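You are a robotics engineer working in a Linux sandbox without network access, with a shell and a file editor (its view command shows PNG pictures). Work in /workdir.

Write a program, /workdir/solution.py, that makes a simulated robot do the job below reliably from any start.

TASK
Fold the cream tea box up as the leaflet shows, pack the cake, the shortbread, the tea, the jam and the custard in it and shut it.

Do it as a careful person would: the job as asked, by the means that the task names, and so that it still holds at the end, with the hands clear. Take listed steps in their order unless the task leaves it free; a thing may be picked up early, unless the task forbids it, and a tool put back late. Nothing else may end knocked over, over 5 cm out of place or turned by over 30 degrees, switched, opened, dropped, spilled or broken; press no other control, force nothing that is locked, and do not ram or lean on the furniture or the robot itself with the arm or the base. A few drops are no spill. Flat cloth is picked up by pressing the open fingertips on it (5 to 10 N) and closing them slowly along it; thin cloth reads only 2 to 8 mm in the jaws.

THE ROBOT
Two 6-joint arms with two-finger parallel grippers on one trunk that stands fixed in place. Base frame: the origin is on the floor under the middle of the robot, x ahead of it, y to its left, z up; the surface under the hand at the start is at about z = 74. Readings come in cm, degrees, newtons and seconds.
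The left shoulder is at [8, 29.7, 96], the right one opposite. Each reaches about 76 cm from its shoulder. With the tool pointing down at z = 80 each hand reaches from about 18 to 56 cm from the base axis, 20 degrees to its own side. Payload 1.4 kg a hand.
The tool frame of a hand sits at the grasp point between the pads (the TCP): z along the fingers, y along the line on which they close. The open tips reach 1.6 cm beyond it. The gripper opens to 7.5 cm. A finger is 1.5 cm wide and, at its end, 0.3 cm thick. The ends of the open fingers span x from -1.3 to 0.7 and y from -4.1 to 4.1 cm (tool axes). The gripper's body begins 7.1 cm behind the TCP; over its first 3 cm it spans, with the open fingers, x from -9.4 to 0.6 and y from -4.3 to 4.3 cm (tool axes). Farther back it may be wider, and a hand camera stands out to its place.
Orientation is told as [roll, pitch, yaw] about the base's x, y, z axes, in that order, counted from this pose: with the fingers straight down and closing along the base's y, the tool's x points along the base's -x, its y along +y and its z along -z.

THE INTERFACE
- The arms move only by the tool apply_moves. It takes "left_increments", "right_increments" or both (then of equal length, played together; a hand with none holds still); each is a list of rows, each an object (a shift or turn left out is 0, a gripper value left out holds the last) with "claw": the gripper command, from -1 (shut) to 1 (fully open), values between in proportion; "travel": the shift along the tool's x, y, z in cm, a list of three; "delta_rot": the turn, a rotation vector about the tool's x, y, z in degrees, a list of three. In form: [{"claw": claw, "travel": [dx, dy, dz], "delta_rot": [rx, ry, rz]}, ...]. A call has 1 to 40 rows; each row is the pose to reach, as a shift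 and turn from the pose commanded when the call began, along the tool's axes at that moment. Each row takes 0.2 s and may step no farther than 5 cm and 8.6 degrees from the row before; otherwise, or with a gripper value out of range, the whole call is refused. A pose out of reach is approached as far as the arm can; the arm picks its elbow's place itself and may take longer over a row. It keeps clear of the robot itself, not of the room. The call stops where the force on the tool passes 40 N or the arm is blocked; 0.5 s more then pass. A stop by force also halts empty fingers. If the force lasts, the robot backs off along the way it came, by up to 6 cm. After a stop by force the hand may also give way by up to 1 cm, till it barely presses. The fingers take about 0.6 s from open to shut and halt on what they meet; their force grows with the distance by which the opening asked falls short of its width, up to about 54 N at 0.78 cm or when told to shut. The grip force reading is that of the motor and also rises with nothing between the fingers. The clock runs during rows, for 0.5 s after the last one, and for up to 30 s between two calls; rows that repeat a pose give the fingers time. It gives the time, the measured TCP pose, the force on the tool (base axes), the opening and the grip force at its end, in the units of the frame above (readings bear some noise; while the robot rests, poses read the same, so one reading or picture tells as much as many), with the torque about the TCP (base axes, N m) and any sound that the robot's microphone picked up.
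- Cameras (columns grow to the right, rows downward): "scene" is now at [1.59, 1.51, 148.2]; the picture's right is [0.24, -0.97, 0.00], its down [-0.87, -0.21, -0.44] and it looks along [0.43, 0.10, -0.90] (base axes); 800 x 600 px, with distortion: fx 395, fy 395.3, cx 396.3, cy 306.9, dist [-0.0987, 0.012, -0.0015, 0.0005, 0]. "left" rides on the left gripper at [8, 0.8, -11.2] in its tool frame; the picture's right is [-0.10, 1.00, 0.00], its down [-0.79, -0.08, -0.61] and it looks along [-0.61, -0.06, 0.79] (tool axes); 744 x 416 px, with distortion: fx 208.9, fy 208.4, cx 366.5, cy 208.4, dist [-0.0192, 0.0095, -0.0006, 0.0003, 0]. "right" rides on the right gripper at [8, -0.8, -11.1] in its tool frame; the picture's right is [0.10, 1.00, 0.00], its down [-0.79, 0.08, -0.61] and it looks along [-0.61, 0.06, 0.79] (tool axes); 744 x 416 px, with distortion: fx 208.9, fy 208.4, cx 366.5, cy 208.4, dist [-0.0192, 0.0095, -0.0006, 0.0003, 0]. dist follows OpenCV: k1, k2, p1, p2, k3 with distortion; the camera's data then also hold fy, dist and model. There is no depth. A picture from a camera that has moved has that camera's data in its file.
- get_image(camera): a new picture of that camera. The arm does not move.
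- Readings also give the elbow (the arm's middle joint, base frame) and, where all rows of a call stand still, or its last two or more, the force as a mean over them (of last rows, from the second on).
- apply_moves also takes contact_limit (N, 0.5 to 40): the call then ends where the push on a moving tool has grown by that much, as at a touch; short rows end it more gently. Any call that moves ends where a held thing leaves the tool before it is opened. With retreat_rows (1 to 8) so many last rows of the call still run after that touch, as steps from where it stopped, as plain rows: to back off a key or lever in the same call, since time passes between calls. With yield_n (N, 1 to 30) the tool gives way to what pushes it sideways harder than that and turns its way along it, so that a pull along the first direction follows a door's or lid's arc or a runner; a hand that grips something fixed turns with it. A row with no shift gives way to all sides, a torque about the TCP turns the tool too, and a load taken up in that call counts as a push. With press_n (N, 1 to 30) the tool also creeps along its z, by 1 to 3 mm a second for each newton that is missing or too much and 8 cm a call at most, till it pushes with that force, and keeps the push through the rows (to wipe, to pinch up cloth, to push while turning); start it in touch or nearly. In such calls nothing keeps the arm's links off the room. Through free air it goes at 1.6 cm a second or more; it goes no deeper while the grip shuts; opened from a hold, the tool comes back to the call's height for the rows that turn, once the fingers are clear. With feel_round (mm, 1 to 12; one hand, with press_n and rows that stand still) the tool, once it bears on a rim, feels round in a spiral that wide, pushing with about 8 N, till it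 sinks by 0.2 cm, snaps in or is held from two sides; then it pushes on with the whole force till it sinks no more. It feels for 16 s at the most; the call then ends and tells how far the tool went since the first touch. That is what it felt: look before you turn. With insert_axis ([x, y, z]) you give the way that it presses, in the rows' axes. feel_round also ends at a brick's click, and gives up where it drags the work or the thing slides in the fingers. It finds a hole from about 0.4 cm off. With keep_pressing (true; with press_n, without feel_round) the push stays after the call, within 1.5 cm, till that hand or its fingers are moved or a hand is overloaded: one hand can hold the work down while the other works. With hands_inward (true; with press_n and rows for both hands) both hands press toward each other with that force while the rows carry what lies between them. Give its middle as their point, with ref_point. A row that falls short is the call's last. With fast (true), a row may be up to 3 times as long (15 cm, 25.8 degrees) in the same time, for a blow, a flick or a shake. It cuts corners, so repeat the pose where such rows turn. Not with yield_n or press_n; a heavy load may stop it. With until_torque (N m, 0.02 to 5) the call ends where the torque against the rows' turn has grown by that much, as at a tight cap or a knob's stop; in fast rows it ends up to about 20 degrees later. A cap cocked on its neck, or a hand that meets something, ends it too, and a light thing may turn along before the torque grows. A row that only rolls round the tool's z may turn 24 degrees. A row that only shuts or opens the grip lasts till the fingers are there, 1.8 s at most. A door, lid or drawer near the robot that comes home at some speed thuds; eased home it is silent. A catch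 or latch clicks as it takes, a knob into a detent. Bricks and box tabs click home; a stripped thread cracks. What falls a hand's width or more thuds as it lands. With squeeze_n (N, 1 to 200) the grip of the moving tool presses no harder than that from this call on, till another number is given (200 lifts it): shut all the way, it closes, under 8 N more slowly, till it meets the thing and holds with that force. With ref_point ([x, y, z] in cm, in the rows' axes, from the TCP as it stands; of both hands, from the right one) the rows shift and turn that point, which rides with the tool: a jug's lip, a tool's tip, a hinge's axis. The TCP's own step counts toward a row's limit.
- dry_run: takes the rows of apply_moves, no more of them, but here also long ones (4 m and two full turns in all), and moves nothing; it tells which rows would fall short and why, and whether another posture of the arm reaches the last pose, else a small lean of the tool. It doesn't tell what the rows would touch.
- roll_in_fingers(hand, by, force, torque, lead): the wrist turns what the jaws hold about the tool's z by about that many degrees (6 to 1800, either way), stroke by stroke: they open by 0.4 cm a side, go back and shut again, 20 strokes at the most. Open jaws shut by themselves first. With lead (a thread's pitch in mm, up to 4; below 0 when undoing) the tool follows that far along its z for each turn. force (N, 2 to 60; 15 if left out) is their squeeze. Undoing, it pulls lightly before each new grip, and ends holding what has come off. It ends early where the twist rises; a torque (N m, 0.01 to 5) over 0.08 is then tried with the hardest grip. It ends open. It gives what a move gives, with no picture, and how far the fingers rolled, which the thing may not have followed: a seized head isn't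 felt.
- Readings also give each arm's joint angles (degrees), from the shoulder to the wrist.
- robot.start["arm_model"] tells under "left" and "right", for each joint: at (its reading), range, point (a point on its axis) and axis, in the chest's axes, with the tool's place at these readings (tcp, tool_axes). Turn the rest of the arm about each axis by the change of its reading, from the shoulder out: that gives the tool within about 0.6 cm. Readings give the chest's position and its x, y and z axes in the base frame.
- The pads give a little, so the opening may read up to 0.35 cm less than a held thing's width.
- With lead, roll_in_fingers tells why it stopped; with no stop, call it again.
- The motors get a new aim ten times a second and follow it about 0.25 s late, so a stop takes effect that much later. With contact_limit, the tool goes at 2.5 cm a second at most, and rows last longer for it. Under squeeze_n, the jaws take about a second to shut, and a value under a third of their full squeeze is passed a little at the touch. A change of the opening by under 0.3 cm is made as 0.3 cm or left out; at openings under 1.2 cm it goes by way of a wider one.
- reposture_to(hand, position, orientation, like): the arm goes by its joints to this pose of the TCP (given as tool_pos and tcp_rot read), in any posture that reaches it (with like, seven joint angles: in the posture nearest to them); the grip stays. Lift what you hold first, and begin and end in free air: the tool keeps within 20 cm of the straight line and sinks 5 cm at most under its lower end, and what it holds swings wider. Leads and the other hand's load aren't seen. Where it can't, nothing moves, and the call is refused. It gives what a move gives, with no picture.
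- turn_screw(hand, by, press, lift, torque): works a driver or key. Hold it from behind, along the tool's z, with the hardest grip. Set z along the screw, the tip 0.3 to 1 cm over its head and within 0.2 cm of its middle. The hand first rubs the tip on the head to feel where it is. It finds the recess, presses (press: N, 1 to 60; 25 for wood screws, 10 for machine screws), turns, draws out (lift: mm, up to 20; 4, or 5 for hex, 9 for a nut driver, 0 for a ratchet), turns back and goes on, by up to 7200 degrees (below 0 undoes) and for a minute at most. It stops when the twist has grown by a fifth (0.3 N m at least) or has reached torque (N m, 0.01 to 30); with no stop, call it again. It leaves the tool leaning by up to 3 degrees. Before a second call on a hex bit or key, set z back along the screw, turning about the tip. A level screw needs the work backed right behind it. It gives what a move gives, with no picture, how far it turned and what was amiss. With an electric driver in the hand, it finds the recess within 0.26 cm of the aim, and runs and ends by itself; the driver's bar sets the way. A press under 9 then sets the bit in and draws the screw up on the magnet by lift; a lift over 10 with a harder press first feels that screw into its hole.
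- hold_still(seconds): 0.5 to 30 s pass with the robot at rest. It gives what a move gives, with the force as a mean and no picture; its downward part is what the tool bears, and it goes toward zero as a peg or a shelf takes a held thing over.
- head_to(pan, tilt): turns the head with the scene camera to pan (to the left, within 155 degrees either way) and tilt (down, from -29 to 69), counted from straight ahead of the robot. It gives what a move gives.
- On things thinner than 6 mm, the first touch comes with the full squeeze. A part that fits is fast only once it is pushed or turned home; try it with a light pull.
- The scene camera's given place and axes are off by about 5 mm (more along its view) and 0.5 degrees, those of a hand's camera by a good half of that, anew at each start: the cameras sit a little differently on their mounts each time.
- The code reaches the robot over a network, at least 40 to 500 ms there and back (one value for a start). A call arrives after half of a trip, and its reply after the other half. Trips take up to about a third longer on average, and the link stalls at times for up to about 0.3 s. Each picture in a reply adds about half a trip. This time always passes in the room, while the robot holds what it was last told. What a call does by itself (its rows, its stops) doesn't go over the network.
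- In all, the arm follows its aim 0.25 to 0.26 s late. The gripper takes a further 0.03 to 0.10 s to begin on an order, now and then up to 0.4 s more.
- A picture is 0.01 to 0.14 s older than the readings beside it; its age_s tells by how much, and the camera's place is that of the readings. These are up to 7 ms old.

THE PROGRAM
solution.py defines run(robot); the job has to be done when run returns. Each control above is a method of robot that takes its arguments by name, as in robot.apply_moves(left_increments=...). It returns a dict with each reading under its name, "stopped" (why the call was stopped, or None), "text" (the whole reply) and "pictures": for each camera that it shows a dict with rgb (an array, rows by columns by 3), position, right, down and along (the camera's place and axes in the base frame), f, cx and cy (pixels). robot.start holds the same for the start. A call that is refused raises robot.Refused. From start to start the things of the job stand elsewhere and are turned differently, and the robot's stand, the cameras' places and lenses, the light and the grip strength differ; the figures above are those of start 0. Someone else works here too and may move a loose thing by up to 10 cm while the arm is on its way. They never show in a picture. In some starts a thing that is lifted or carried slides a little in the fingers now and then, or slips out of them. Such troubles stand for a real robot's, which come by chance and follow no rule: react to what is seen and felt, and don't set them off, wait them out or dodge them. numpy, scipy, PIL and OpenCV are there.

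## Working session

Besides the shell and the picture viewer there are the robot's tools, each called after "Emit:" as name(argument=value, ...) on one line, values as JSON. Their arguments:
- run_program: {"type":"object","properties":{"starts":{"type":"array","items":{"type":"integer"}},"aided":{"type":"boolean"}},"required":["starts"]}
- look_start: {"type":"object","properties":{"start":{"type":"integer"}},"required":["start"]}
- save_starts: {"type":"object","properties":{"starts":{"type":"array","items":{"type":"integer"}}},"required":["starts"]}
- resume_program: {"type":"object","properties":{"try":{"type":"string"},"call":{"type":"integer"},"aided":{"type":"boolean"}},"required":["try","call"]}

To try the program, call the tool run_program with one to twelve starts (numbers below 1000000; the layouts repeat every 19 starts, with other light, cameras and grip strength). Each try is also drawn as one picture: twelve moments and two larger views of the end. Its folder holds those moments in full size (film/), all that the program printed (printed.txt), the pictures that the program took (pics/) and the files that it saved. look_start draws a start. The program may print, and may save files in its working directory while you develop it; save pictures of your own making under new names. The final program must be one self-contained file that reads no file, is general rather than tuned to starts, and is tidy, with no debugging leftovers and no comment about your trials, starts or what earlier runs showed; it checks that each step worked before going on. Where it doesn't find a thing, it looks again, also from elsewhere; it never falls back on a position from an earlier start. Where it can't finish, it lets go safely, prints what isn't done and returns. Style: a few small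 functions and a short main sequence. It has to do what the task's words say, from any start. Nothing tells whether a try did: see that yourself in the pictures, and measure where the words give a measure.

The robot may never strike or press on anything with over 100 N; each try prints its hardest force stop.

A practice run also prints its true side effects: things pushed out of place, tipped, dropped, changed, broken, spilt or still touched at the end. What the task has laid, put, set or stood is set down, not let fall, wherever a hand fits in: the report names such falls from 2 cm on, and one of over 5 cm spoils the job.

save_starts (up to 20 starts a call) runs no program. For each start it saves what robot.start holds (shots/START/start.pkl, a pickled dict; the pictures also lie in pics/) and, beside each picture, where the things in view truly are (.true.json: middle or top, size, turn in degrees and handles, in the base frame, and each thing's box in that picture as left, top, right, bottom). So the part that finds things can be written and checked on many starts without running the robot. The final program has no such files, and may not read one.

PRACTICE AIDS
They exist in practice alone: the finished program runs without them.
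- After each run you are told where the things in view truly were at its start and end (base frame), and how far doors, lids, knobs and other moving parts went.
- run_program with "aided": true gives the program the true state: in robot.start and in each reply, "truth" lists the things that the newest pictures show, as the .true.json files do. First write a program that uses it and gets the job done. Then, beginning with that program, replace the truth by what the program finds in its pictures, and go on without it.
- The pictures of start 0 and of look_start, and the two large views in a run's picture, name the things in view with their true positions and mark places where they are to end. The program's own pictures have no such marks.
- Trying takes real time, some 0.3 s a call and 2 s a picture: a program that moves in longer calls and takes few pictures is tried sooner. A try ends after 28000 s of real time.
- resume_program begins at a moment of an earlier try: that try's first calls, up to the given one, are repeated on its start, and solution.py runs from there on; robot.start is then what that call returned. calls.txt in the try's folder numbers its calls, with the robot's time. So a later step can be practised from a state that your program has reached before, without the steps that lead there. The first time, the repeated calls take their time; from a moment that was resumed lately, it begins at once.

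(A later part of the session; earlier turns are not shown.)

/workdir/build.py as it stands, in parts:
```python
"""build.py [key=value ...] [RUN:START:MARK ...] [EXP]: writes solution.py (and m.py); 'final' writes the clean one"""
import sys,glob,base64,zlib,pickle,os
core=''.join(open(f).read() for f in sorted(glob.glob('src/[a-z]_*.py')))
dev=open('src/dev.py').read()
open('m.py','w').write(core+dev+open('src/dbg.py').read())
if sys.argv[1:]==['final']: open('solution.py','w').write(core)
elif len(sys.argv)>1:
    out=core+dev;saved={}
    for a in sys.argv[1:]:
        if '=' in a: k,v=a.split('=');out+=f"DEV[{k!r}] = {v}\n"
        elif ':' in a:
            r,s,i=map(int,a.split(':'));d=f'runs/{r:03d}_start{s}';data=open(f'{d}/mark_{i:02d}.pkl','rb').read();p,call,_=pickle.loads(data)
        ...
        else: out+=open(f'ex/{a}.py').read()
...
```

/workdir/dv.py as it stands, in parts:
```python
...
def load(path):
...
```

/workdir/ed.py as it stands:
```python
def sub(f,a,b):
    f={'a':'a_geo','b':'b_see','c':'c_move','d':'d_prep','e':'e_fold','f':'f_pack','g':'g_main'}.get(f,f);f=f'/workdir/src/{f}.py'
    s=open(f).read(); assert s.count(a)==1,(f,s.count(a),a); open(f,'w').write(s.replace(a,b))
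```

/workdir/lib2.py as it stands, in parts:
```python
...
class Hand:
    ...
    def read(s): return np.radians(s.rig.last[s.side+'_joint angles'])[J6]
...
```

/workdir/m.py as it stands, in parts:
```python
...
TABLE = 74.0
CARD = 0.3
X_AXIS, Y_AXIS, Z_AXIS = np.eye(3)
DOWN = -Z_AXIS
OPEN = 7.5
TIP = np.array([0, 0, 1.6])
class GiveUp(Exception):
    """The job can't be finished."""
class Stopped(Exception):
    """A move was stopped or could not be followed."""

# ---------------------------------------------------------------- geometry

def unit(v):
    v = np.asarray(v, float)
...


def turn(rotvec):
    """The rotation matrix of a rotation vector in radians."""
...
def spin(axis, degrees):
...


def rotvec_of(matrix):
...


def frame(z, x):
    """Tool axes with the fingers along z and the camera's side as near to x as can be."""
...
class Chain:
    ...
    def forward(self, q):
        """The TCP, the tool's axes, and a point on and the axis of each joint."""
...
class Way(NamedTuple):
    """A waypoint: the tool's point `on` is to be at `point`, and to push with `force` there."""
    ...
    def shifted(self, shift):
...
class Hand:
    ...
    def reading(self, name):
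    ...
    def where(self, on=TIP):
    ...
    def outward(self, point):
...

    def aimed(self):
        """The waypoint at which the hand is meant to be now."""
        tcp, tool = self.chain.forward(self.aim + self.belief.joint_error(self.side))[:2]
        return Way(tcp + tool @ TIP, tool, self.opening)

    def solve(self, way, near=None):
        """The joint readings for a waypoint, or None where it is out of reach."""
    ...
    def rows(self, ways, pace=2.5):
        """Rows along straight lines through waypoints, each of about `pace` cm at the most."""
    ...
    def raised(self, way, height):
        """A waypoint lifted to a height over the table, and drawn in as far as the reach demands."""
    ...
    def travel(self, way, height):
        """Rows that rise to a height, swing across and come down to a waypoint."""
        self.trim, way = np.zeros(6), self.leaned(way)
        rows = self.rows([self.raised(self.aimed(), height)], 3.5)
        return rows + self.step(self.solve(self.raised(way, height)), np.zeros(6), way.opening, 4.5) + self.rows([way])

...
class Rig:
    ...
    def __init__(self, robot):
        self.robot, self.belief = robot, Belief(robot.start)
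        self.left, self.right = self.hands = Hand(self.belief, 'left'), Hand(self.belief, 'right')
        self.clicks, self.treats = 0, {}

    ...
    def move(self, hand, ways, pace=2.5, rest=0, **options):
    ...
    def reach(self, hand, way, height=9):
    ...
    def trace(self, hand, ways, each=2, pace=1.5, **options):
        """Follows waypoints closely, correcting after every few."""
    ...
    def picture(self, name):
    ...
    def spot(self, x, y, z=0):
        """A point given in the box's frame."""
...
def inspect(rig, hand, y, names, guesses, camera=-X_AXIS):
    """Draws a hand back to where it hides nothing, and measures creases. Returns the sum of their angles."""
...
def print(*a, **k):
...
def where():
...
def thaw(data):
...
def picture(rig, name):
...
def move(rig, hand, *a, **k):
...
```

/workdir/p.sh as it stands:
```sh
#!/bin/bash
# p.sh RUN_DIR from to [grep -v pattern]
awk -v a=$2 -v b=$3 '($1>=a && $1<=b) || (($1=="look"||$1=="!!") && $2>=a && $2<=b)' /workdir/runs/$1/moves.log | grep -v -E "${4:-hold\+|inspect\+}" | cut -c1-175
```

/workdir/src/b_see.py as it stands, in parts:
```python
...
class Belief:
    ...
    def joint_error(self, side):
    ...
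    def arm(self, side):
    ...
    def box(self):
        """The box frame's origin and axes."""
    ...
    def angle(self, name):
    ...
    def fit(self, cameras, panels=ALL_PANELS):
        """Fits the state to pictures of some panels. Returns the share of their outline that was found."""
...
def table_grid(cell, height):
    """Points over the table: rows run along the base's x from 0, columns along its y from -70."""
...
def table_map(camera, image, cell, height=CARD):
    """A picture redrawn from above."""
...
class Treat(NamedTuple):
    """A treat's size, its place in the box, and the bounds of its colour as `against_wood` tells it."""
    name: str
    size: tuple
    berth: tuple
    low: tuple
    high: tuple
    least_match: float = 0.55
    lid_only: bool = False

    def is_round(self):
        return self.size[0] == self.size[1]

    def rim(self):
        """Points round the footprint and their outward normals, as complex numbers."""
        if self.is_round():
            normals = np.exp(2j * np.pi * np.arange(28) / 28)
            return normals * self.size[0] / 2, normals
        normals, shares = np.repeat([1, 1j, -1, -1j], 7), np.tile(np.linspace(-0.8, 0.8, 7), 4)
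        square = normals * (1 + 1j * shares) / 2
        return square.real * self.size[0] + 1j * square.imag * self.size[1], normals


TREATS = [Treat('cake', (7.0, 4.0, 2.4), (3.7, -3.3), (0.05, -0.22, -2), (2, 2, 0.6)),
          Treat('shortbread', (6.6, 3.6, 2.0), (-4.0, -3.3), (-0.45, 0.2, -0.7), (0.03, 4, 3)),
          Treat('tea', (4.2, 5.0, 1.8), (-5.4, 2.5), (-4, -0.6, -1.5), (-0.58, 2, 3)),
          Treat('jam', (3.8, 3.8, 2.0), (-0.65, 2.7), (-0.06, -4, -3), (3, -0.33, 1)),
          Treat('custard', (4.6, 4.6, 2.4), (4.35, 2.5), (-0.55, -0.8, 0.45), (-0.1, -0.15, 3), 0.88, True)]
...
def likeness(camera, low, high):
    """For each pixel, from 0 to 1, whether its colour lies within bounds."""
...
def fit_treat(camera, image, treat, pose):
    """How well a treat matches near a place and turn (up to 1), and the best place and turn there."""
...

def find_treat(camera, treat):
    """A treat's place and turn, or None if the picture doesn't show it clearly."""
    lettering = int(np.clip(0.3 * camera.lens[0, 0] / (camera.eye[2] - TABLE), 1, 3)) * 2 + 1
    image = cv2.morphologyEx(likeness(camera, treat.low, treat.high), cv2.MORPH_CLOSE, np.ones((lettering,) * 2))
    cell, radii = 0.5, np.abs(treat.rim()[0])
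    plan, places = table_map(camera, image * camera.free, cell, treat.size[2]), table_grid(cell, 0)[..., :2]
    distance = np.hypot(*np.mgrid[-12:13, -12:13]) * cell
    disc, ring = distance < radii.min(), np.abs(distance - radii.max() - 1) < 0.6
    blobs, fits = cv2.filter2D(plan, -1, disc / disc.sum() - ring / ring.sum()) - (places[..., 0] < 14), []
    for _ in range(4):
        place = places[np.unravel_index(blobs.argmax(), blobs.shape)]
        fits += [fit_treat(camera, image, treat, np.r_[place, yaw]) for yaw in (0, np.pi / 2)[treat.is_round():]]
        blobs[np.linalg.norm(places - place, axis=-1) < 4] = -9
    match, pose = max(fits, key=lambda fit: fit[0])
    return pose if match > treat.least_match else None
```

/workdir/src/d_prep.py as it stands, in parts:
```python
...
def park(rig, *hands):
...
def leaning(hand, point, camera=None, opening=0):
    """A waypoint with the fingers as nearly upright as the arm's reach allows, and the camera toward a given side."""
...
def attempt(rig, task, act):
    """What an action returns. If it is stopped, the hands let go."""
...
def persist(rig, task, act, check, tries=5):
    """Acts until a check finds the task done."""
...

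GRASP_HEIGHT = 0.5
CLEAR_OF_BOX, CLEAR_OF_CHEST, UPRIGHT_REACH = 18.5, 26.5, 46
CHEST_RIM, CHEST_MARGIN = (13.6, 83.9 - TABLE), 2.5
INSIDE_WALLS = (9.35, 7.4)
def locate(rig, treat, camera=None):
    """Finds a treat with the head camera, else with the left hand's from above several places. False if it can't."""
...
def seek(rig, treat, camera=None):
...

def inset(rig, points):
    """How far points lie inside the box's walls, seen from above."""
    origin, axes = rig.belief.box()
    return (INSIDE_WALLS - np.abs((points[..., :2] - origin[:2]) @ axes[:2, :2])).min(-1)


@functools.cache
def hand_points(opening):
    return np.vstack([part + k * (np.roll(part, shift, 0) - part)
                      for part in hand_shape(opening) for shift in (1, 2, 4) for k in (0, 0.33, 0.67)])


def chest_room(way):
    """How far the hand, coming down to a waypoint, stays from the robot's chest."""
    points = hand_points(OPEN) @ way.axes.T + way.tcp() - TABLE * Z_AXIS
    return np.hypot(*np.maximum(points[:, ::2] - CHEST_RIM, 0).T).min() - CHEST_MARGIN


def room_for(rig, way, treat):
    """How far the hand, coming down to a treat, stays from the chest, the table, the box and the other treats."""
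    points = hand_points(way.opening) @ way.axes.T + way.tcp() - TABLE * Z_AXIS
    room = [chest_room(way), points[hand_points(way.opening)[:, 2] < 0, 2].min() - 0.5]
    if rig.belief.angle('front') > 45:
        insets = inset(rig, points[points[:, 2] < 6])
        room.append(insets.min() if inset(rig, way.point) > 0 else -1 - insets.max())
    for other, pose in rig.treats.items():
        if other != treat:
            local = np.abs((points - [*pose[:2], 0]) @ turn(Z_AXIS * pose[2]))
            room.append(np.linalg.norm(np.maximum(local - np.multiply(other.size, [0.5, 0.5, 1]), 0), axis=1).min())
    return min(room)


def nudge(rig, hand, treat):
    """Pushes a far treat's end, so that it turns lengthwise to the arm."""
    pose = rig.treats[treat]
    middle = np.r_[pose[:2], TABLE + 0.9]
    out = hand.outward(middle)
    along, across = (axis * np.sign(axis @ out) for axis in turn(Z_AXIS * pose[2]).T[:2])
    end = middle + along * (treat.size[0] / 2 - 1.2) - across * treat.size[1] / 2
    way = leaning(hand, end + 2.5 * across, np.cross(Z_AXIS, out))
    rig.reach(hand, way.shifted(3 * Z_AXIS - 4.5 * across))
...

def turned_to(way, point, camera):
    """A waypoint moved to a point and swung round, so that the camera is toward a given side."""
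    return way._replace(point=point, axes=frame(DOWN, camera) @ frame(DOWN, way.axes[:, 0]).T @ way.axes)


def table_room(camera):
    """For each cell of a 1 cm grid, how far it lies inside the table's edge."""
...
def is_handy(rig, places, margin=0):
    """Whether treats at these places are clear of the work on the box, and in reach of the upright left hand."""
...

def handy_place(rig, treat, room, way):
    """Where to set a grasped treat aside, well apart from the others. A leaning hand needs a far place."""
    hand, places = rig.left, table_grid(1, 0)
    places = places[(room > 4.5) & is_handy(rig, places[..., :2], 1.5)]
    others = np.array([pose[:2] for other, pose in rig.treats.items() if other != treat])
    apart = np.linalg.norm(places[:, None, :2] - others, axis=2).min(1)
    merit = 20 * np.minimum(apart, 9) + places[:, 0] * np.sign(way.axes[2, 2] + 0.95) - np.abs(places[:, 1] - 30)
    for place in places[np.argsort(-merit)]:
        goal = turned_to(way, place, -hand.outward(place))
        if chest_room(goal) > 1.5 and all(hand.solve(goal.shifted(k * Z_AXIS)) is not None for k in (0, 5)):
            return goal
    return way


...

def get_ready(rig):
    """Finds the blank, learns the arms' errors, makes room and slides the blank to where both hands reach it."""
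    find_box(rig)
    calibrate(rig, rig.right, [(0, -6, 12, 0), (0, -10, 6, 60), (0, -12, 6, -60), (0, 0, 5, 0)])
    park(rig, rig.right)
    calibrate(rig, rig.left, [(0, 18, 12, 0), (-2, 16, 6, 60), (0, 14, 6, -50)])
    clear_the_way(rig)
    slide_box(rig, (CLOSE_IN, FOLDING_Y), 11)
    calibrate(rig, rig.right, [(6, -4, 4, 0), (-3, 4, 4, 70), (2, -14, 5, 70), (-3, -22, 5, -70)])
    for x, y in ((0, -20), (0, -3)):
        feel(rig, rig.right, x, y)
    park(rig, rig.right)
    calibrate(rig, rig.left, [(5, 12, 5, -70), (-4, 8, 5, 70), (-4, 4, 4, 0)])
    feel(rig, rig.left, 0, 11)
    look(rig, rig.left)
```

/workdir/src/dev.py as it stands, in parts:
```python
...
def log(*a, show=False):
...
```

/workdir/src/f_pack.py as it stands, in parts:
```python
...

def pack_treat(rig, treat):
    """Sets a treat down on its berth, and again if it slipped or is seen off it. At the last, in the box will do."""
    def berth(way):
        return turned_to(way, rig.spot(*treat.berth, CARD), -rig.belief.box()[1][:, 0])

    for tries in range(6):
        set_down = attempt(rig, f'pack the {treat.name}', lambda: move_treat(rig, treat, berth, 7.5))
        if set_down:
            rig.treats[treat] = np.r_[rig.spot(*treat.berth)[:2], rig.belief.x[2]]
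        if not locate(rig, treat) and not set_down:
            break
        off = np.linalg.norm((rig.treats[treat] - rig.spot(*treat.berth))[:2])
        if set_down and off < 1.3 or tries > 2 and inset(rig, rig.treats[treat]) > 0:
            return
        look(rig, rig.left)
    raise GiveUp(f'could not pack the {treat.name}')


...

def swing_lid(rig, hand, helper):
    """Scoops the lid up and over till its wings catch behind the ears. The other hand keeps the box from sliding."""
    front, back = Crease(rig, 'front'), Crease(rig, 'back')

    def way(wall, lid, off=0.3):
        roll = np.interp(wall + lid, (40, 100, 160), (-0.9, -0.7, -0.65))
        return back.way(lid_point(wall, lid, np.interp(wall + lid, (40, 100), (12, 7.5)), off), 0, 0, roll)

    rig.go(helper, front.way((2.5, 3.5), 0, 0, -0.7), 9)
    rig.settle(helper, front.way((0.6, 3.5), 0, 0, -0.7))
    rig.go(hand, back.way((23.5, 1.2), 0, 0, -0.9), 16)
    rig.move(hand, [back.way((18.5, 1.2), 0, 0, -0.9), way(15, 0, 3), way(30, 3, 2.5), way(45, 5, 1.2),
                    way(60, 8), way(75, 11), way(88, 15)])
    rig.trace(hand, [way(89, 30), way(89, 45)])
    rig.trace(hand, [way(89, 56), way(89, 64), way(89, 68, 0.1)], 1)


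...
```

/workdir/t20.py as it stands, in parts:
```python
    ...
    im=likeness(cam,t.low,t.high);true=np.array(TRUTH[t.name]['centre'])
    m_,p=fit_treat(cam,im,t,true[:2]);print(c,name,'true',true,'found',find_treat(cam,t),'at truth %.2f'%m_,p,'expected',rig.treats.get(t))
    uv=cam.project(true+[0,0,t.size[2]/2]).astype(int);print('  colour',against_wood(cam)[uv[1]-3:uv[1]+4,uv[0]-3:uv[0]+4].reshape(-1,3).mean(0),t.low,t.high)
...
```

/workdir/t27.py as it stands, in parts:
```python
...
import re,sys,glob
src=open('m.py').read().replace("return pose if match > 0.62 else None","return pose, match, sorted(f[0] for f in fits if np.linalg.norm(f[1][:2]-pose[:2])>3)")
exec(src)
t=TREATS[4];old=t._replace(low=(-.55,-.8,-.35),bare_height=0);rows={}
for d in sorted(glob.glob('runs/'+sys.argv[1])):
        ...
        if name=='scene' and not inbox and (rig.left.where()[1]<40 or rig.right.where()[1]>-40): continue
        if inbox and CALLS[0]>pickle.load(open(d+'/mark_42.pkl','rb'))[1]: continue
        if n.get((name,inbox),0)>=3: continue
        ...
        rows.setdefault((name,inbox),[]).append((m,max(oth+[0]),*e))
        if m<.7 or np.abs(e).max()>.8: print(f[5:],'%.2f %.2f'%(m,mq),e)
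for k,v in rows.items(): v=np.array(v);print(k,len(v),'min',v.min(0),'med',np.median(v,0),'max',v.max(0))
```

```bash
cd /workdir; export OMP_NUM_THREADS=1; ./p.sh 076_start23 606 662 'hold\+|inspect\+|park|let_go|pick\+4|pick\+13' | cut -c1-140; ./p.sh 076_start23 52 60 'park' | cut -c1-140;  sed -i 's/fit_treat(cam,im,t,true\[:2\])/fit_treat(cam,im,t,np.r_[true[:2],np.radians(TRUTH[t.name]["yaw"])])/' t20.py; ls runs/076_start19 | grep shot_00[23] | tr '\n' ' '; ls runs/076_start23 | grep shot_06[01] | tr '\n' ' '
```

```text
 look 606 0.83 [35.5 0.3 -4.] err [0.3 0.9 2.1]
614 pick+14 l aim [-7.9 28.7 2.] tips [-8.6 32.4 1.9] [-8.1 24.9 1.9] F [1. -1. 2.] w 7.48 0.0 |
615 pick+14 l aim [-7.9 28.7 0.5] tips [-8.4 32.3 1.2] [-8. 24.9 1.3] F [-2. 1. 12.] w 7.45 0.0 |
616 pick+16 l aim [-7.9 28.7 0.5] tips [-8.2 30.5 1.] [-7.9 25.2 1.3] F [-1. 0. 12.] w 5.34 2.9 |
617 put+5 l aim [-7.9 28.7 7.5] tips [-7.6 30.2 7.7] [-7.4 26.7 7.8] F [-0. -0. -3.] w 3.5 0.0 |
619 put+5 l aim [3.5 -3.3 8.] tips [3.8 -2.9 7.8] F [-6. 5. -0.] w 0.0 10.2 |
620 put+5 l aim [3.5 -3.3 8.] tips [3.6 -3.1 8.] F [-2. 2. -1.] w 0.0 10.3 |
 look 626 0.84 [35.5 0.3 -4.] err [0.2 0.9 2.2]
634 pick+14 l aim [-7.8 28.4 2.] tips [-8.2 32.1 1.8] [-8.3 24.6 1.9] F [0. 0. 2.] w 7.51 0.1 |
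635 pick+14 l aim [-7.8 28.4 0.5] tips [-7.8 32.1 1.4] [-8. 24.6 1.4] F [-2. 2. 15.] w 7.48 0.1 |
636 pick+16 l aim [-7.8 28.4 0.5] tips [-7.9 30.3 1.1] [-8. 24.9 1.3] F [-0. 0. 12.] w 5.47 2.9 | cak [29.9 28.9 75.2] 
637 put+5 l aim [-7.8 28.4 7.5] tips [-7.3 30.3 7.7] [-7.4 26.5 7.7] F [-0. 0. -3.] w 3.81 0.1 | tea [28.1 23.9 74.9] 
639 put+5 l aim [3.5 -3.3 8.] tips [3.9 -2.9 8.2] F [-5. 5. -1.] w 0.0 10.4 |
640 put+5 l aim [3.5 -3.3 8.] tips [3.8 -3.1 8.1] F [4. -2. 0.] w 0.0 10.5 |
641 put+5 l aim [3.5 -3.3 8.] tips [3.5 -3.2 7.7] F [4. -4. 0.] w 0.0 10.4 |
642 put+5 l aim [3.5 -3.3 8.] tips [3.4 -3.3 7.8] F [-1. 1. -2.] w 0.0 10.4 |
 look 648 0.84 [35.5 0.3 -4.] err [0.2 0.9 2.2]
655 pick+14 l aim [-7.8 28.2 2.] tips [-7.8 31.8 1.9] [-8.5 24.3 1.9] F [-0. 0. 1.] w 7.51 0.0 |
 !! 656 pick+14 stopped in row 1 (left hand): the force on the tool passed its limit at 40 N
656 pick+14 l aim [-7.7 28.1 1.6] tips [-7.4 31.8 1.6] [-8. 24.4 1.6] F [1. -0. -0.] w 7.51 0.1 |
52 pick+4 l aim [-20.1 23.9 4.8] tips [-23.4 25.3 5.5] [-16.5 22.7 4.] F [1. 0. -2.] w 7.48 0.1 |
55 pick+13 l aim [-20.7 24. 4.5] tips [-23.9 25.4 5.7] [-17.3 22.6 3.5] F [1. -0. 1.] w 7.48 0.1 |
56 pick+14 l aim [-20.7 24. 2.5] tips [-24.5 25.3 3.8] [-18.1 22.5 1.4] F [-0. 0. 3.] w 7.48 0.1 |
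57 pick+14 l aim [-20.7 24. 1.] tips [-24.1 25.4 2.1] [-17.6 22.6 -0.2] F [-0. -0. 2.] w 7.48 0.1 |
58 pick+16 l aim [-20.7 24. 1.] tips [-20.5 23.9 1.1] F [-0. -1. 5.] w 0.0 1.6 | tea [27.8 23.9 74.9] 
59 put+5 l aim [-20.7 24. 4.5] tips [-20. 24.2 4.5] F [-1. 1. -1.] w 0.0 0.1 |
60 let_go+7 l aim [-20.7 24. 12.] tips [-20.9 24.5 12.1] [-19.6 23.9 11.7] F [0. -0. -2.] w 1.5 0.1 |
shot_0021_left.pkl shot_0023_left.pkl shot_0025_scene.pkl shot_0030_left.pkl shot_0032_scene.pkl shot_0036_left.pkl shot_0038_scene.pkl shot_0600_scene.pkl shot_0601_right.pkl shot_0604_scene.pkl shot_0605_scene.pkl shot_0606_left.pkl shot_0611_left.pkl 
```

```bash
cd /workdir; export OMP_NUM_THREADS=1; python3 build.py; python3 t20.py 076_start19 custard 30; python3 -c "
from PIL import Image
a=Image.open('v/a.png');a.resize((900,int(a.height*.75))).save('v/a.png')"
```

```text
30 left true [20.8 15.1 75.2] found None at truth 0.72 [20.64 15.02 -3.  ] expected [20.8  14.8   1.57]
  colour [-0.28 -0.32  0.38] (-0.55, -0.8, 0.45) (-0.1, -0.15, 3)
```

View /workdir/v/a.png

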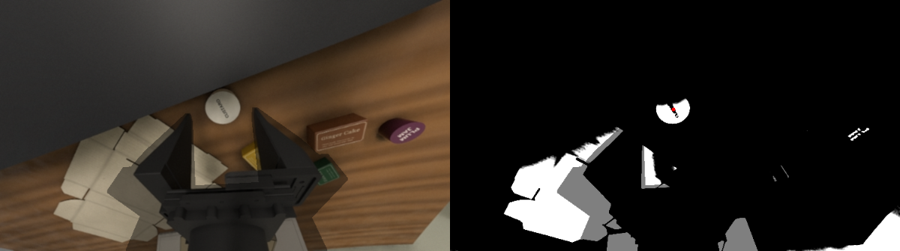

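```bash
cd /workdir; export OMP_NUM_THREADS=1; python3 - <<'E'
from ed import sub
sub('b',"(-0.55, -0.8, 0.45), (-0.1, -0.15, 3), 0.88, True)]","(-0.55, -0.8, -0.1), (-0.1, -0.15, 3), 0.88, True)]")
sub('b','''    image = cv2.morphologyEx(likeness(camera, treat.low, treat.high), cv2.MORPH_CLOSE, np.ones((lettering,) * 2))
''','''    image = likeness(camera, treat.low, treat.high)
    if treat.lid_only:
        light = np.log(camera.smooth[..., 1])
        image *= np.clip(3 - (cv2.dilate(light, np.ones((6 * lettering - 1,) * 2)) - light) / 0.12, 0, 1)
    image = cv2.morphologyEx(image, cv2.MORPH_CLOSE, np.ones((lettering,) * 2))
''')
E
sed -i 's/return pose if match > 0.62 else None/return pose if match > treat.least_match else None/; s/bare_height=0/lid_only=False/' t27.py t21.py
sed -i "s/if inbox and CALLS\[0\]>pickle.load(open(d+'\/mark_42.pkl','rb'))\[1\]: continue/if inbox and (rig.belief.angle('back')>45 or rig.right.where()[1]>-40): continue/; s/if m<.7 or/if m<.92 or/" t27.py
python3 build.py; (python3 t27.py '07[26]_*' > v/o1.txt &  python3 t27.py '075_*' > v/o2.txt; wait); cat v/o1.txt v/o2.txt
```

```text
072_start10/shot_0703_scene.pkl 0.58 0.66 [-21.19  22.47]
072_start10/shot_0739_scene.pkl 0.64 0.51 [-21.18  22.46]
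072_start2/shot_0806_scene.pkl 0.53 0.62 [31.84 30.8 ]
072_start2/shot_0844_scene.pkl 0.57 0.35 [ 1.48 37.75]
072_start5/shot_0707_scene.pkl 0.64 0.62 [-17.01  20.68]
072_start5/shot_0740_scene.pkl 0.64 0.58 [-17.25  20.55]
076_start12/shot_0687_scene.pkl 0.86 0.69 [32.73 50.78]
076_start12/shot_0721_scene.pkl 0.37 0.32 [ 2.08 38.46]
076_start13/shot_0703_scene.pkl 0.59 0.56 [-17.38  23.34]
076_start13/shot_0735_scene.pkl 0.45 0.57 [-19.74  32.84]
076_start14/shot_0752_scene.pkl 0.81 0.66 [33.7 49. ]
076_start14/shot_0791_scene.pkl 0.56 0.54 [ 19.52 -16.67]
076_start16/shot_0773_scene.pkl 0.84 0.61 [31.08 49.61]
076_start16/shot_0809_scene.pkl 0.53 0.54 [-25.43  66.  ]
076_start19/shot_0030_left.pkl 0.76 1.00 [-0.12  0.08]
076_start19/shot_0036_left.pkl 0.78 1.00 [-0.14  0.08]
076_start19/shot_0042_left.pkl 0.78 1.00 [-0.14  0.08]
076_start20/shot_0839_scene.pkl 0.86 0.68 [34.3  49.03]
076_start20/shot_0875_scene.pkl 0.56 0.47 [-0.72 31.95]
('scene', False) 45 min [ 1.    0.33 -0.44 -0.32] med [ 1.    0.64 -0.28 -0.12] max [ 1.    0.78 -0.2   0.12]
('left', False) 18 min [ 0.76  0.29 -0.34 -0.04] med [ 1.    0.61 -0.21  0.08] max [ 1.    0.87 -0.04  0.36]
('scene', True) 21 min [  0.37   0.31 -25.43 -16.67] med [ 0.64  0.53  0.34 23.34] max [ 1.    0.72 34.3  66.  ]
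('left', True) 3 min [ 1.    0.59  0.14 -0.05] med [ 1.    0.63  0.25 -0.04] max [ 1.    0.67  0.25 -0.04]
075_start11/shot_0736_scene.pkl 0.49 0.67 [ 25.05 -12.16]
075_start11/shot_0775_scene.pkl 0.52 0.56 [10.85 33.95]
075_start19/shot_0031_left.pkl 0.79 1.00 [-0.12  0.16]
075_start19/shot_0039_left.pkl 0.79 1.00 [-0.12  0.12]
075_start19/shot_0047_left.pkl 0.77 1.00 [-0.08  0.12]
075_start22/shot_0728_scene.pkl 0.48 0.68 [-0.7  45.09]
075_start22/shot_0761_scene.pkl 0.58 0.72 [ 1.99 33.31]
075_start26/shot_0806_scene.pkl 0.62 0.65 [29.98 53.47]
075_start26/shot_0838_scene.pkl 0.60 0.52 [-19.71  30.38]
075_start6/shot_0674_scene.pkl 0.60 0.66 [ 49.6  -53.74]
075_start6/shot_0708_scene.pkl 0.59 0.32 [ 49.59 -53.74]
075_start8/shot_0659_scene.pkl 0.55 0.67 [32.46 28.93]
075_start8/shot_0691_scene.pkl 0.62 0.53 [ 46.44 -68.14]
('scene', False) 24 min [ 1.    0.49 -0.42 -0.44] med [ 1.    0.63 -0.32 -0.09] max [ 1.    0.71 -0.16  0.1 ]
('left', False) 13 min [ 0.77  0.35 -0.32 -0.08] med [ 1.    0.5  -0.2   0.12] max [1.   0.85 0.08 0.28]
('scene', True) 10 min [  0.48   0.33 -19.71 -68.14] med [ 0.59  0.49 27.51 29.66] max [ 0.62  0.59 49.6  53.47]
('left', True) 5 min [ 1.    0.68 -0.05 -0.06] med [ 1.    0.76  0.12 -0.03] max [1.   0.8  0.26 0.09]
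```

```bash
cd /workdir; export OMP_NUM_THREADS=1; python3 - <<'E'
from ed import sub
sub('b',"(-0.55, -0.8, -0.1), (-0.1, -0.15, 3), 0.88, True)]","(-0.55, -0.8, 0.4), (-0.1, -0.15, 3), True)]")
sub('b',"    least_match: float = 0.55\n","")
s=open('src/b_see.py').read()
i=s.index('def find_treat(')
s=s[:i]+'''def likely_places(camera, image, treat):
    """The middles of the patches of a treat's colour that are most nearly of its size."""
    cell, radii = 0.5, np.abs(treat.rim()[0])
    plan, places = table_map(camera, image * camera.free, cell, treat.size[2]), table_grid(cell, 0)[..., :2]
    distance = np.hypot(*np.mgrid[-12:13, -12:13]) * cell
    disc, ring = distance < radii.min(), np.abs(distance - radii.max() - 1) < 0.6
    blobs = cv2.filter2D(plan, -1, disc / disc.sum() - ring / ring.sum()) - (np.abs(places[..., 0] - 42) > 28)
    for _ in range(4):
        place = places[np.unravel_index(blobs.argmax(), blobs.shape)]
        blobs[np.linalg.norm(places - place, axis=-1) < 4] = -9
        yield place


def find_treat(camera, treat, near=None):
    """A treat's place and turn, anywhere or near a place, or None if the picture doesn't show it clearly."""
    lettering = int(np.clip(0.3 * camera.lens[0, 0] / (camera.eye[2] - TABLE), 1, 3)) * 2 + 1
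    image = cv2.morphologyEx(likeness(camera, treat.low, treat.high), cv2.MORPH_CLOSE, np.ones((lettering,) * 2))
    fits = [fit_treat(camera, image, treat, np.r_[place[:2], yaw])
            for place in (likely_places(camera, image, treat) if near is None else [near])
            for yaw in (0, np.pi / 2)[treat.is_round():]]
    match, pose = max(fits, key=lambda fit: fit[0])
    return pose if match > (0.88 if treat.lid_only and near is None else 0.55) else None
'''
open('src/b_see.py','w').write(s)

s=open('src/d_prep.py').read()
i=s.index('def inset(');j=s.index('def turned_to(')
s=s[:i]+'''def inset(rig, points):
    """How far points lie inside the box's walls, seen from above."""
    origin, axes = rig.belief.box()
    return (INSIDE_WALLS - np.abs((points[..., :2] - origin[:2]) @ axes[:2, :2])).min(-1)


def is_boxed(rig, treat):
    return rig.belief.angle('front') > 45 and inset(rig, rig.treats[treat]) > 0


def foot(rig, treat):
    """The middle of a treat's underside."""
    return np.r_[rig.treats[treat][:2], TABLE + CARD * (inset(rig, rig.treats[treat]) > 0)]


@functools.cache
def hand_points(opening):
    return np.vstack([part + k * (np.roll(part, shift, 0) - part)
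                      for part in hand_shape(opening) for shift in (1, 2, 4) for k in (0, 0.33, 0.67)])


def hand_at(way):
    """Points all over the hand at a waypoint, with their heights counted from the table."""
    return hand_points(way.opening) @ way.axes.T + way.tcp() - TABLE * Z_AXIS


def chest_room(way):
    """How far the hand, coming down to a waypoint, stays from the robot's chest."""
    return np.hypot(*np.maximum(hand_at(way)[:, ::2] - CHEST_RIM, 0).T).min() - CHEST_MARGIN


def nearest_treat(rig, way, but):
    """How near the hand at a waypoint comes to any treat but one, and to which."""
    def distance(treat):
        pose = rig.treats[treat]
        local = np.abs((points - [*pose[:2], 0]) @ turn(Z_AXIS * pose[2]))
        return np.linalg.norm(np.maximum(local - np.multiply(treat.size, [0.5, 0.5, 1]), 0), axis=1).min()

    points = hand_at(way)
    return min((distance(treat), treat) for treat in rig.treats if treat != but)


def crowding(rig, way, treat):
    """How much room the hand lacks, coming down to a treat: to the chest, the table, the box and the other treats."""
    points, apart = hand_at(way), nearest_treat(rig, way, treat)[0]
    room = [chest_room(way), points[hand_points(way.opening)[:, 2] < 0, 2].min() - 0.5, apart]
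    if rig.belief.angle('front') > 45:
        insets = inset(rig, points[points[:, 2] < 6])
        room.append(insets.min() if is_boxed(rig, treat) else -1 - insets.max())
    return max(0, 1.5 - min(room)) + 2 * (apart < FINGER_ROOM)


def straddles(rig, hand, treat, any_way):
    """Waypoints at which the fingers are on both sides of a treat, each with a measure of its awkwardness."""
    point = foot(rig, treat) + GRASP_HEIGHT * Z_AXIS
    out = hand.outward(point)
    step, rolls = (15, [0]) if treat.is_round() else (90 if any_way else 180, range(-21, 22, 3))
    for heading in range(0, 360, step):
        along, across = (turn(Z_AXIS * rig.treats[treat][2]) @ spin(Z_AXIS, heading)).T[:2]
        width = treat.size[heading % 180 == 0]
        if along @ out > -0.35 and width < 6.8:
            for pitch, roll in np.radians(list(itertools.product(range(-24, 53, 3), rolls))):
                axes = frame(DOWN + np.tan(pitch) * along + np.tan(roll) * across, -along)
                lean = abs(pitch) + 2.2 * abs(roll)
                for opening in {OPEN, min(OPEN, width + 1.3)}:
                    tightness = 0.45 / (opening - width)
                    yield lean + tightness - 0.1 * along @ out, Way(point + 0.75 * lean * Z_AXIS, axes, opening)


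def grasp(rig, hand, treat, any_way=False):
    """The least awkward and least crowded waypoint for closing on a treat, or None if all are out of reach."""
    best = np.inf, None
    for cost, way in sorted(straddles(rig, hand, treat, any_way), key=lambda choice: choice[0]):
        if cost < best[0]:
            cost += crowding(rig, way, treat)
            if cost < best[0] and hand.solve(way.shifted(1.5 * hand.outward(way.point))) is not None:
                best = cost, way
    return best[1]


def nudge(rig, hand, treat):
    """Pushes a far treat's end, so that it turns lengthwise to the arm."""
    pose = rig.treats[treat]
    middle = np.r_[pose[:2], TABLE + 0.9]
    out = hand.outward(middle)
    along, across = (axis * np.sign(axis @ out) for axis in turn(Z_AXIS * pose[2]).T[:2])
    end = middle + along * (treat.size[0] / 2 - 1.2) - across * treat.size[1] / 2
    way = leaning(hand, end + 2.5 * across, np.cross(Z_AXIS, out))
    rig.reach(hand, way.shifted(3 * Z_AXIS - 4.5 * across))
    rig.trace(hand, [way.shifted(-k * across) for k in (4.5, 3, 1.5, 0, 2)], 1)


def close_look(rig, hand, treat, any_way):
    """Looks at a treat and its neighbours from just above it. Returns the waypoint for closing on it."""
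    way = grasp(rig, hand, treat, any_way)
    if way:
        rig.reach(hand, way._replace(opening=OPEN).shifted((6 if is_boxed(rig, treat) else 3.8) * Z_AXIS), 8)
        camera, expected = rig.picture(hand.side), rig.treats[treat]
        seen = {other: find_treat(camera, other, pose) for other, pose in rig.treats.items()
                if np.linalg.norm((pose - expected)[:2]) < 8}
        if seen[treat] is None and not is_boxed(rig, treat):
            raise Stopped(f'the {treat.name} is not where it was seen')
        rig.treats.update((other, pose) for other, pose in seen.items() if pose is not None)
        way = grasp(rig, hand, treat, any_way)
    if not way:
        nudge(rig, hand, treat)
        raise Stopped(f'the {treat.name} had to be turned first')
    return way


def pick(rig, hand, treat, any_way):
    """Closes on a treat, after moving a neighbour that is in the way. Returns that waypoint, for the treat's foot."""
    way = close_look(rig, hand, treat, any_way)
    apart, neighbour = nearest_treat(rig, way, treat)
    if apart < FINGER_ROOM and not any_way and not is_boxed(rig, neighbour):
        set_aside(rig, neighbour, any_way=True)
        way = close_look(rig, hand, treat, any_way)
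    rig.reach(hand, way.shifted((5.5 if is_boxed(rig, treat) else 3.5) * Z_AXIS), 0)
    rig.trace(hand, [way.shifted(k * Z_AXIS) for k in (1.5, 0)], 1)
    if (hand.where() - way.point)[2] > 0.6:
        raise Stopped(f'a finger is held up beside the {treat.name}')
    hand.opening = 0
    rig.move(hand, [way._replace(opening=0)], rest=8, squeeze_n=3.5)
    along, miss = unit(way.axes[:, 0] * [1, 1, 0]), foot(rig, treat) - hand.where()
    return Way(foot(rig, treat), way.axes, 0, TIP + way.axes.T @ (along * (along @ miss) + Z_AXIS * miss[2]))


def put(rig, hand, way, height, gate=None):
    """Carries what the fingers hold at a height, straight on from a gate if one is given, and sets it down."""
    def held():
        if hand.reading('opening') < 1.2:
            raise Lost('the fingers are empty')

    def above(point, z):
        return way._replace(point=np.r_[point[:2], z])

    held()
    rig.move(hand, [hand.raised(hand.aimed(way.on), height)])
    held()
    rig.reach(hand, above(way.point if gate is None else gate, TABLE + height), height)
    if gate is not None:
        held()
        rig.move(hand, [above(way.point, TABLE + height)])
    for over in (3.2, 1.8, 0.7, -0.1):
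        held()
        rig.trace(hand, [way.shifted(over * Z_AXIS)])
    held()
    hand.opening = float(hand.reading('opening'))
    way = way._replace(opening=hand.opening + 0.9)
    rig.move(hand, [way], rest=3)
    rig.move(hand, [way.shifted(3 * Z_AXIS), hand.raised(way, height + 1)], 1.5, squeeze_n=200)


def move_treat(rig, treat, route, height, any_way=False):
    """Takes a treat to the waypoint and by the gate that `route` gives for its grasp. If stopped, takes it back."""
    start = pick(rig, rig.left, treat, any_way)
    goal, gate = route(start)
    try:
        put(rig, rig.left, goal, height, gate)
    except Stopped as why:
        if not isinstance(why, Lost):
            put(rig, rig.left, start, height + 1)
        raise
    swing = rotvec_of(goal.axes @ start.axes.T)[2]
    rig.treats[treat] = np.r_[goal.point[:2], rig.treats[treat][2] + swing]
    return True


'''+s[j:]
i=s.index('def handy_place(');j=s.index('def get_ready(')
s=s[:i]+'''def set_aside(rig, treat, any_way=False):
    """Moves a treat to a handy place on the table, well apart from the others. A leaning hand needs a far one."""
    def route(way):
        hand, places = rig.left, table_grid(1, 0)
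        places = places[(rig.table > 4.5) & is_handy(rig, places[..., :2], 1.5)]
        others = np.array([pose[:2] for other, pose in rig.treats.items() if other != treat])
        apart = np.linalg.norm(places[:, None, :2] - others, axis=2).min(1)
        merit = 20 * np.minimum(apart, 9) + places[:, 0] * np.sign(way.axes[2, 2] + 0.95) - np.abs(places[:, 1] - 30)
        for place in places[np.argsort(-merit)]:
            goal = turned_to(way, place, -hand.outward(place))
            if chest_room(goal) > 1.5 and all(hand.solve(goal.shifted(k * Z_AXIS)) is not None for k in (0, 5)):
                return goal, None
        return way, None

    move_treat(rig, treat, route, 3.8, any_way)


def clear_the_way(rig, treats=TREATS):
    """Finds treats, and sets aside those that are in the way of the work or too far off to be packed."""
    def is_fine(treat):
        return is_handy(rig, rig.treats[treat][:2]) or is_boxed(rig, treat)

    park(rig, rig.left)
    camera, shoulder = rig.picture('scene'), rig.left.chain.points[0, :2]
    rig.table = table_room(camera)
    for treat in treats:
        seek(rig, treat, camera)
    for treat in sorted(treats, key=lambda treat: np.linalg.norm(rig.treats[treat][:2] - shoulder)):
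        if not is_fine(treat):
            persist(rig, f'set the {treat.name} aside', lambda: set_aside(rig, treat),
                    lambda: seek(rig, treat) or is_fine(treat), 6)


'''+s[j:]
s=s.replace("GRASP_HEIGHT = 0.5\n","GRASP_HEIGHT, FINGER_ROOM = 0.45, 0.35\n")
open('src/d_prep.py','w').write(s)
sub('a','''# ---------------------------------------------------------------- geometry
''','''class Lost(Stopped):
    """A treat got away from the fingers."""


# ---------------------------------------------------------------- geometry
''')
sub('c','''    def aimed(self):
        """The waypoint at which the hand is meant to be now."""
        tcp, tool = self.chain.forward(self.aim + self.belief.joint_error(self.side))[:2]
        return Way(tcp + tool @ TIP, tool, self.opening)''','''    def aimed(self, on=TIP):
        """The waypoint at which the hand is meant to be now."""
        tcp, tool = self.chain.forward(self.aim + self.belief.joint_error(self.side))[:2]
        return Way(tcp + tool @ on, tool, self.opening, on)''')
sub('c','rows = self.rows([self.raised(self.aimed(), height)], 3.5)','rows = self.rows([self.raised(self.aimed(way.on), height)], 3.5)')
sub('c','self.clicks, self.treats = 0, {}','self.clicks, self.treats, self.table = 0, {}, None')
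s=open('src/f_pack.py').read()
i=s.index('def pack_treat(');j=s.index('def swing_lid(')
s=s[:i]+'''OVER_THE_WALL = 6.5


def pack_treat(rig, treat):
    """Sets a treat down on its berth, and again if it slipped or is seen off it. At the last, in the box will do."""
    def route(way):
        gate = None if is_boxed(rig, treat) else rig.spot(treat.berth[0], 12.5)
        return turned_to(way, rig.spot(*treat.berth, CARD), -rig.belief.box()[1][:, 0]), gate

    for tries in range(7):
        clear_the_way(rig, TREATS[TREATS.index(treat):])
        set_down = attempt(rig, f'pack the {treat.name}', lambda: move_treat(rig, treat, route, OVER_THE_WALL))
        if locate(rig, treat) or set_down:
            off = np.linalg.norm((rig.treats[treat] - rig.spot(*treat.berth))[:2])
            if set_down and off < 1.3 or tries > 2 and is_boxed(rig, treat):
                return
        inspect(rig, rig.left, 4, [], [])
    raise GiveUp(f'could not pack the {treat.name}')


def pack(rig):
    park(rig, rig.right)
    inspect(rig, rig.left, 4, [], [])
    for treat in TREATS:
        pack_treat(rig, treat)
    inspect(rig, rig.left, 4, [], [])


'''+s[j:]
open('src/f_pack.py','w').write(s)
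E
python3 build.py; cat > t19.py <<'E'
from m import *
import json,m
rig=thaw(open('runs/076_start12/mark_05.pkl','rb').read())[0]
for n in range(19):
    d=json.load(open(f'truth/{n}.json')); rig.treats={t:np.array([*d[t.name][:2],np.radians(d[t.name][2]+90*(t.name=='tea'))]) for t in TREATS}
    o=[]
    for t in TREATS:
        p=rig.treats[t];t0=time.time();w=grasp(rig,rig.left,t)
        if w is None: o.append(f'{t.name[:3]} NUDGE {time.time()-t0:.1f}s'); continue
        lean=np.degrees(np.arccos(-w.axes[2,2]));c=crowding(rig,w,t)
        if lean>1 or c>0 or w.opening<OPEN: o.append(f'{t.name[:3]} l{lean:.0f} c{c:.1f} o{w.opening:.1f} {time.time()-t0:.1f}s')
    print(n,' | '.join(o))
E
python3 t19.py
```

```text
0 cus l9 c0.0 o7.5 0.0s
1 cak l21 c0.0 o7.5 0.5s | tea l11 c0.0 o6.3 0.1s
2 tea l7 c0.0 o7.5 0.4s
3 cus l45 c0.0 o7.5 5.5s
4 cak l6 c0.0 o7.5 0.0s | tea l3 c0.0 o7.5 0.0s
5 cak l15 c0.0 o7.5 0.2s | cus l51 c1.0 o7.5 7.0s
6 cak l6 c0.0 o7.5 0.6s | sho l19 c0.7 o4.9 1.5s | cus l3 c0.1 o7.5 0.1s
7 sho l36 c0.0 o7.5 1.8s | tea l21 c0.0 o7.5 0.0s
8 cak l18 c0.0 o7.5 0.4s
9 cak l6 c0.0 o7.5 0.0s
10 sho l32 c0.0 o4.9 4.8s | tea l3 c0.0 o7.5 0.0s
11 sho l24 c0.5 o4.9 2.2s
12 cus l24 c0.0 o7.5 3.0s
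13 cak l12 c0.0 o7.5 0.2s | sho l30 c0.0 o7.5 1.2s
14 tea l3 c0.0 o7.5 0.0s
15 sho l9 c0.0 o7.5 0.0s | jam l15 c0.0 o7.5 1.2s
16 tea l27 c0.2 o6.3 0.3s
17 cak l15 c0.0 o7.5 0.2s
18 cak l12 c0.0 o7.5 0.2s | tea l9 c0.1 o7.5 0.0s
```

```bash
cd /workdir; ls; wc -l src/*.py; cat build.py
```

```text
an1.py
an2.py
an3.py
an4.py
an5.py
an6.py
build.py
col.py
dv.py
ed.py
ex
fake.py
flat.py
geo0.py
kin.py
lib0.py
lib1.py
lib2.py
lib3.py
m.py
ov.py
p.sh
pics
pr.sh
runs
s.py
sheet.py
shots
solution.py
src
src_old7
start0
t1.py
t10.py
t11.py
t12.py
t13.py
t14.py
t15.py
t16.py
t17.py
t18.py
t19.py
t2.py
t20.py
t21.py
t22.py
t23.py
t24.py
t25.py
t26.py
t27.py
t3.py
t4.py
t5.py
t6.py
t7.py
t8.py
t9.py
tips0.py
track.log
truth
v
  219 src/a_geo.py
  507 src/b_see.py
  241 src/c_move.py
  444 src/d_prep.py
   28 src/dbg.py
  135 src/dev.py
  347 src/e_fold.py
   96 src/f_pack.py
   16 src/g_main.py
 2033 total
"""build.py [key=value ...] [RUN:START:MARK ...] [EXP]: writes solution.py (and m.py); 'final' writes the clean one"""
import sys,glob,base64,zlib,pickle,os
core=''.join(open(f).read() for f in sorted(glob.glob('src/[a-z]_*.py')))
dev=open('src/dev.py').read()
open('m.py','w').write(core+dev+open('src/dbg.py').read())
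if sys.argv[1:]==['final']: open('solution.py','w').write(core)
elif len(sys.argv)>1:
    out=core+dev;saved={}
    for a in sys.argv[1:]:
        if '=' in a: k,v=a.split('=');out+=f"DEV[{k!r}] = {v}\n"
        elif ':' in a:
            r,s,i=map(int,a.split(':'));d=f'runs/{r:03d}_start{s}';data=open(f'{d}/mark_{i:02d}.pkl','rb').read();p,call,_=pickle.loads(data)
            saved[p[3]['belief'][3]['readings']['clock']]=i,base64.b64encode(zlib.compress(data));print('resume',d[5:],'call',call)
        else: out+=open(f'ex/{a}.py').read()
    open('solution.py','w').write(out+(f"SAVED={saved!r}\n" if saved else ''))
```

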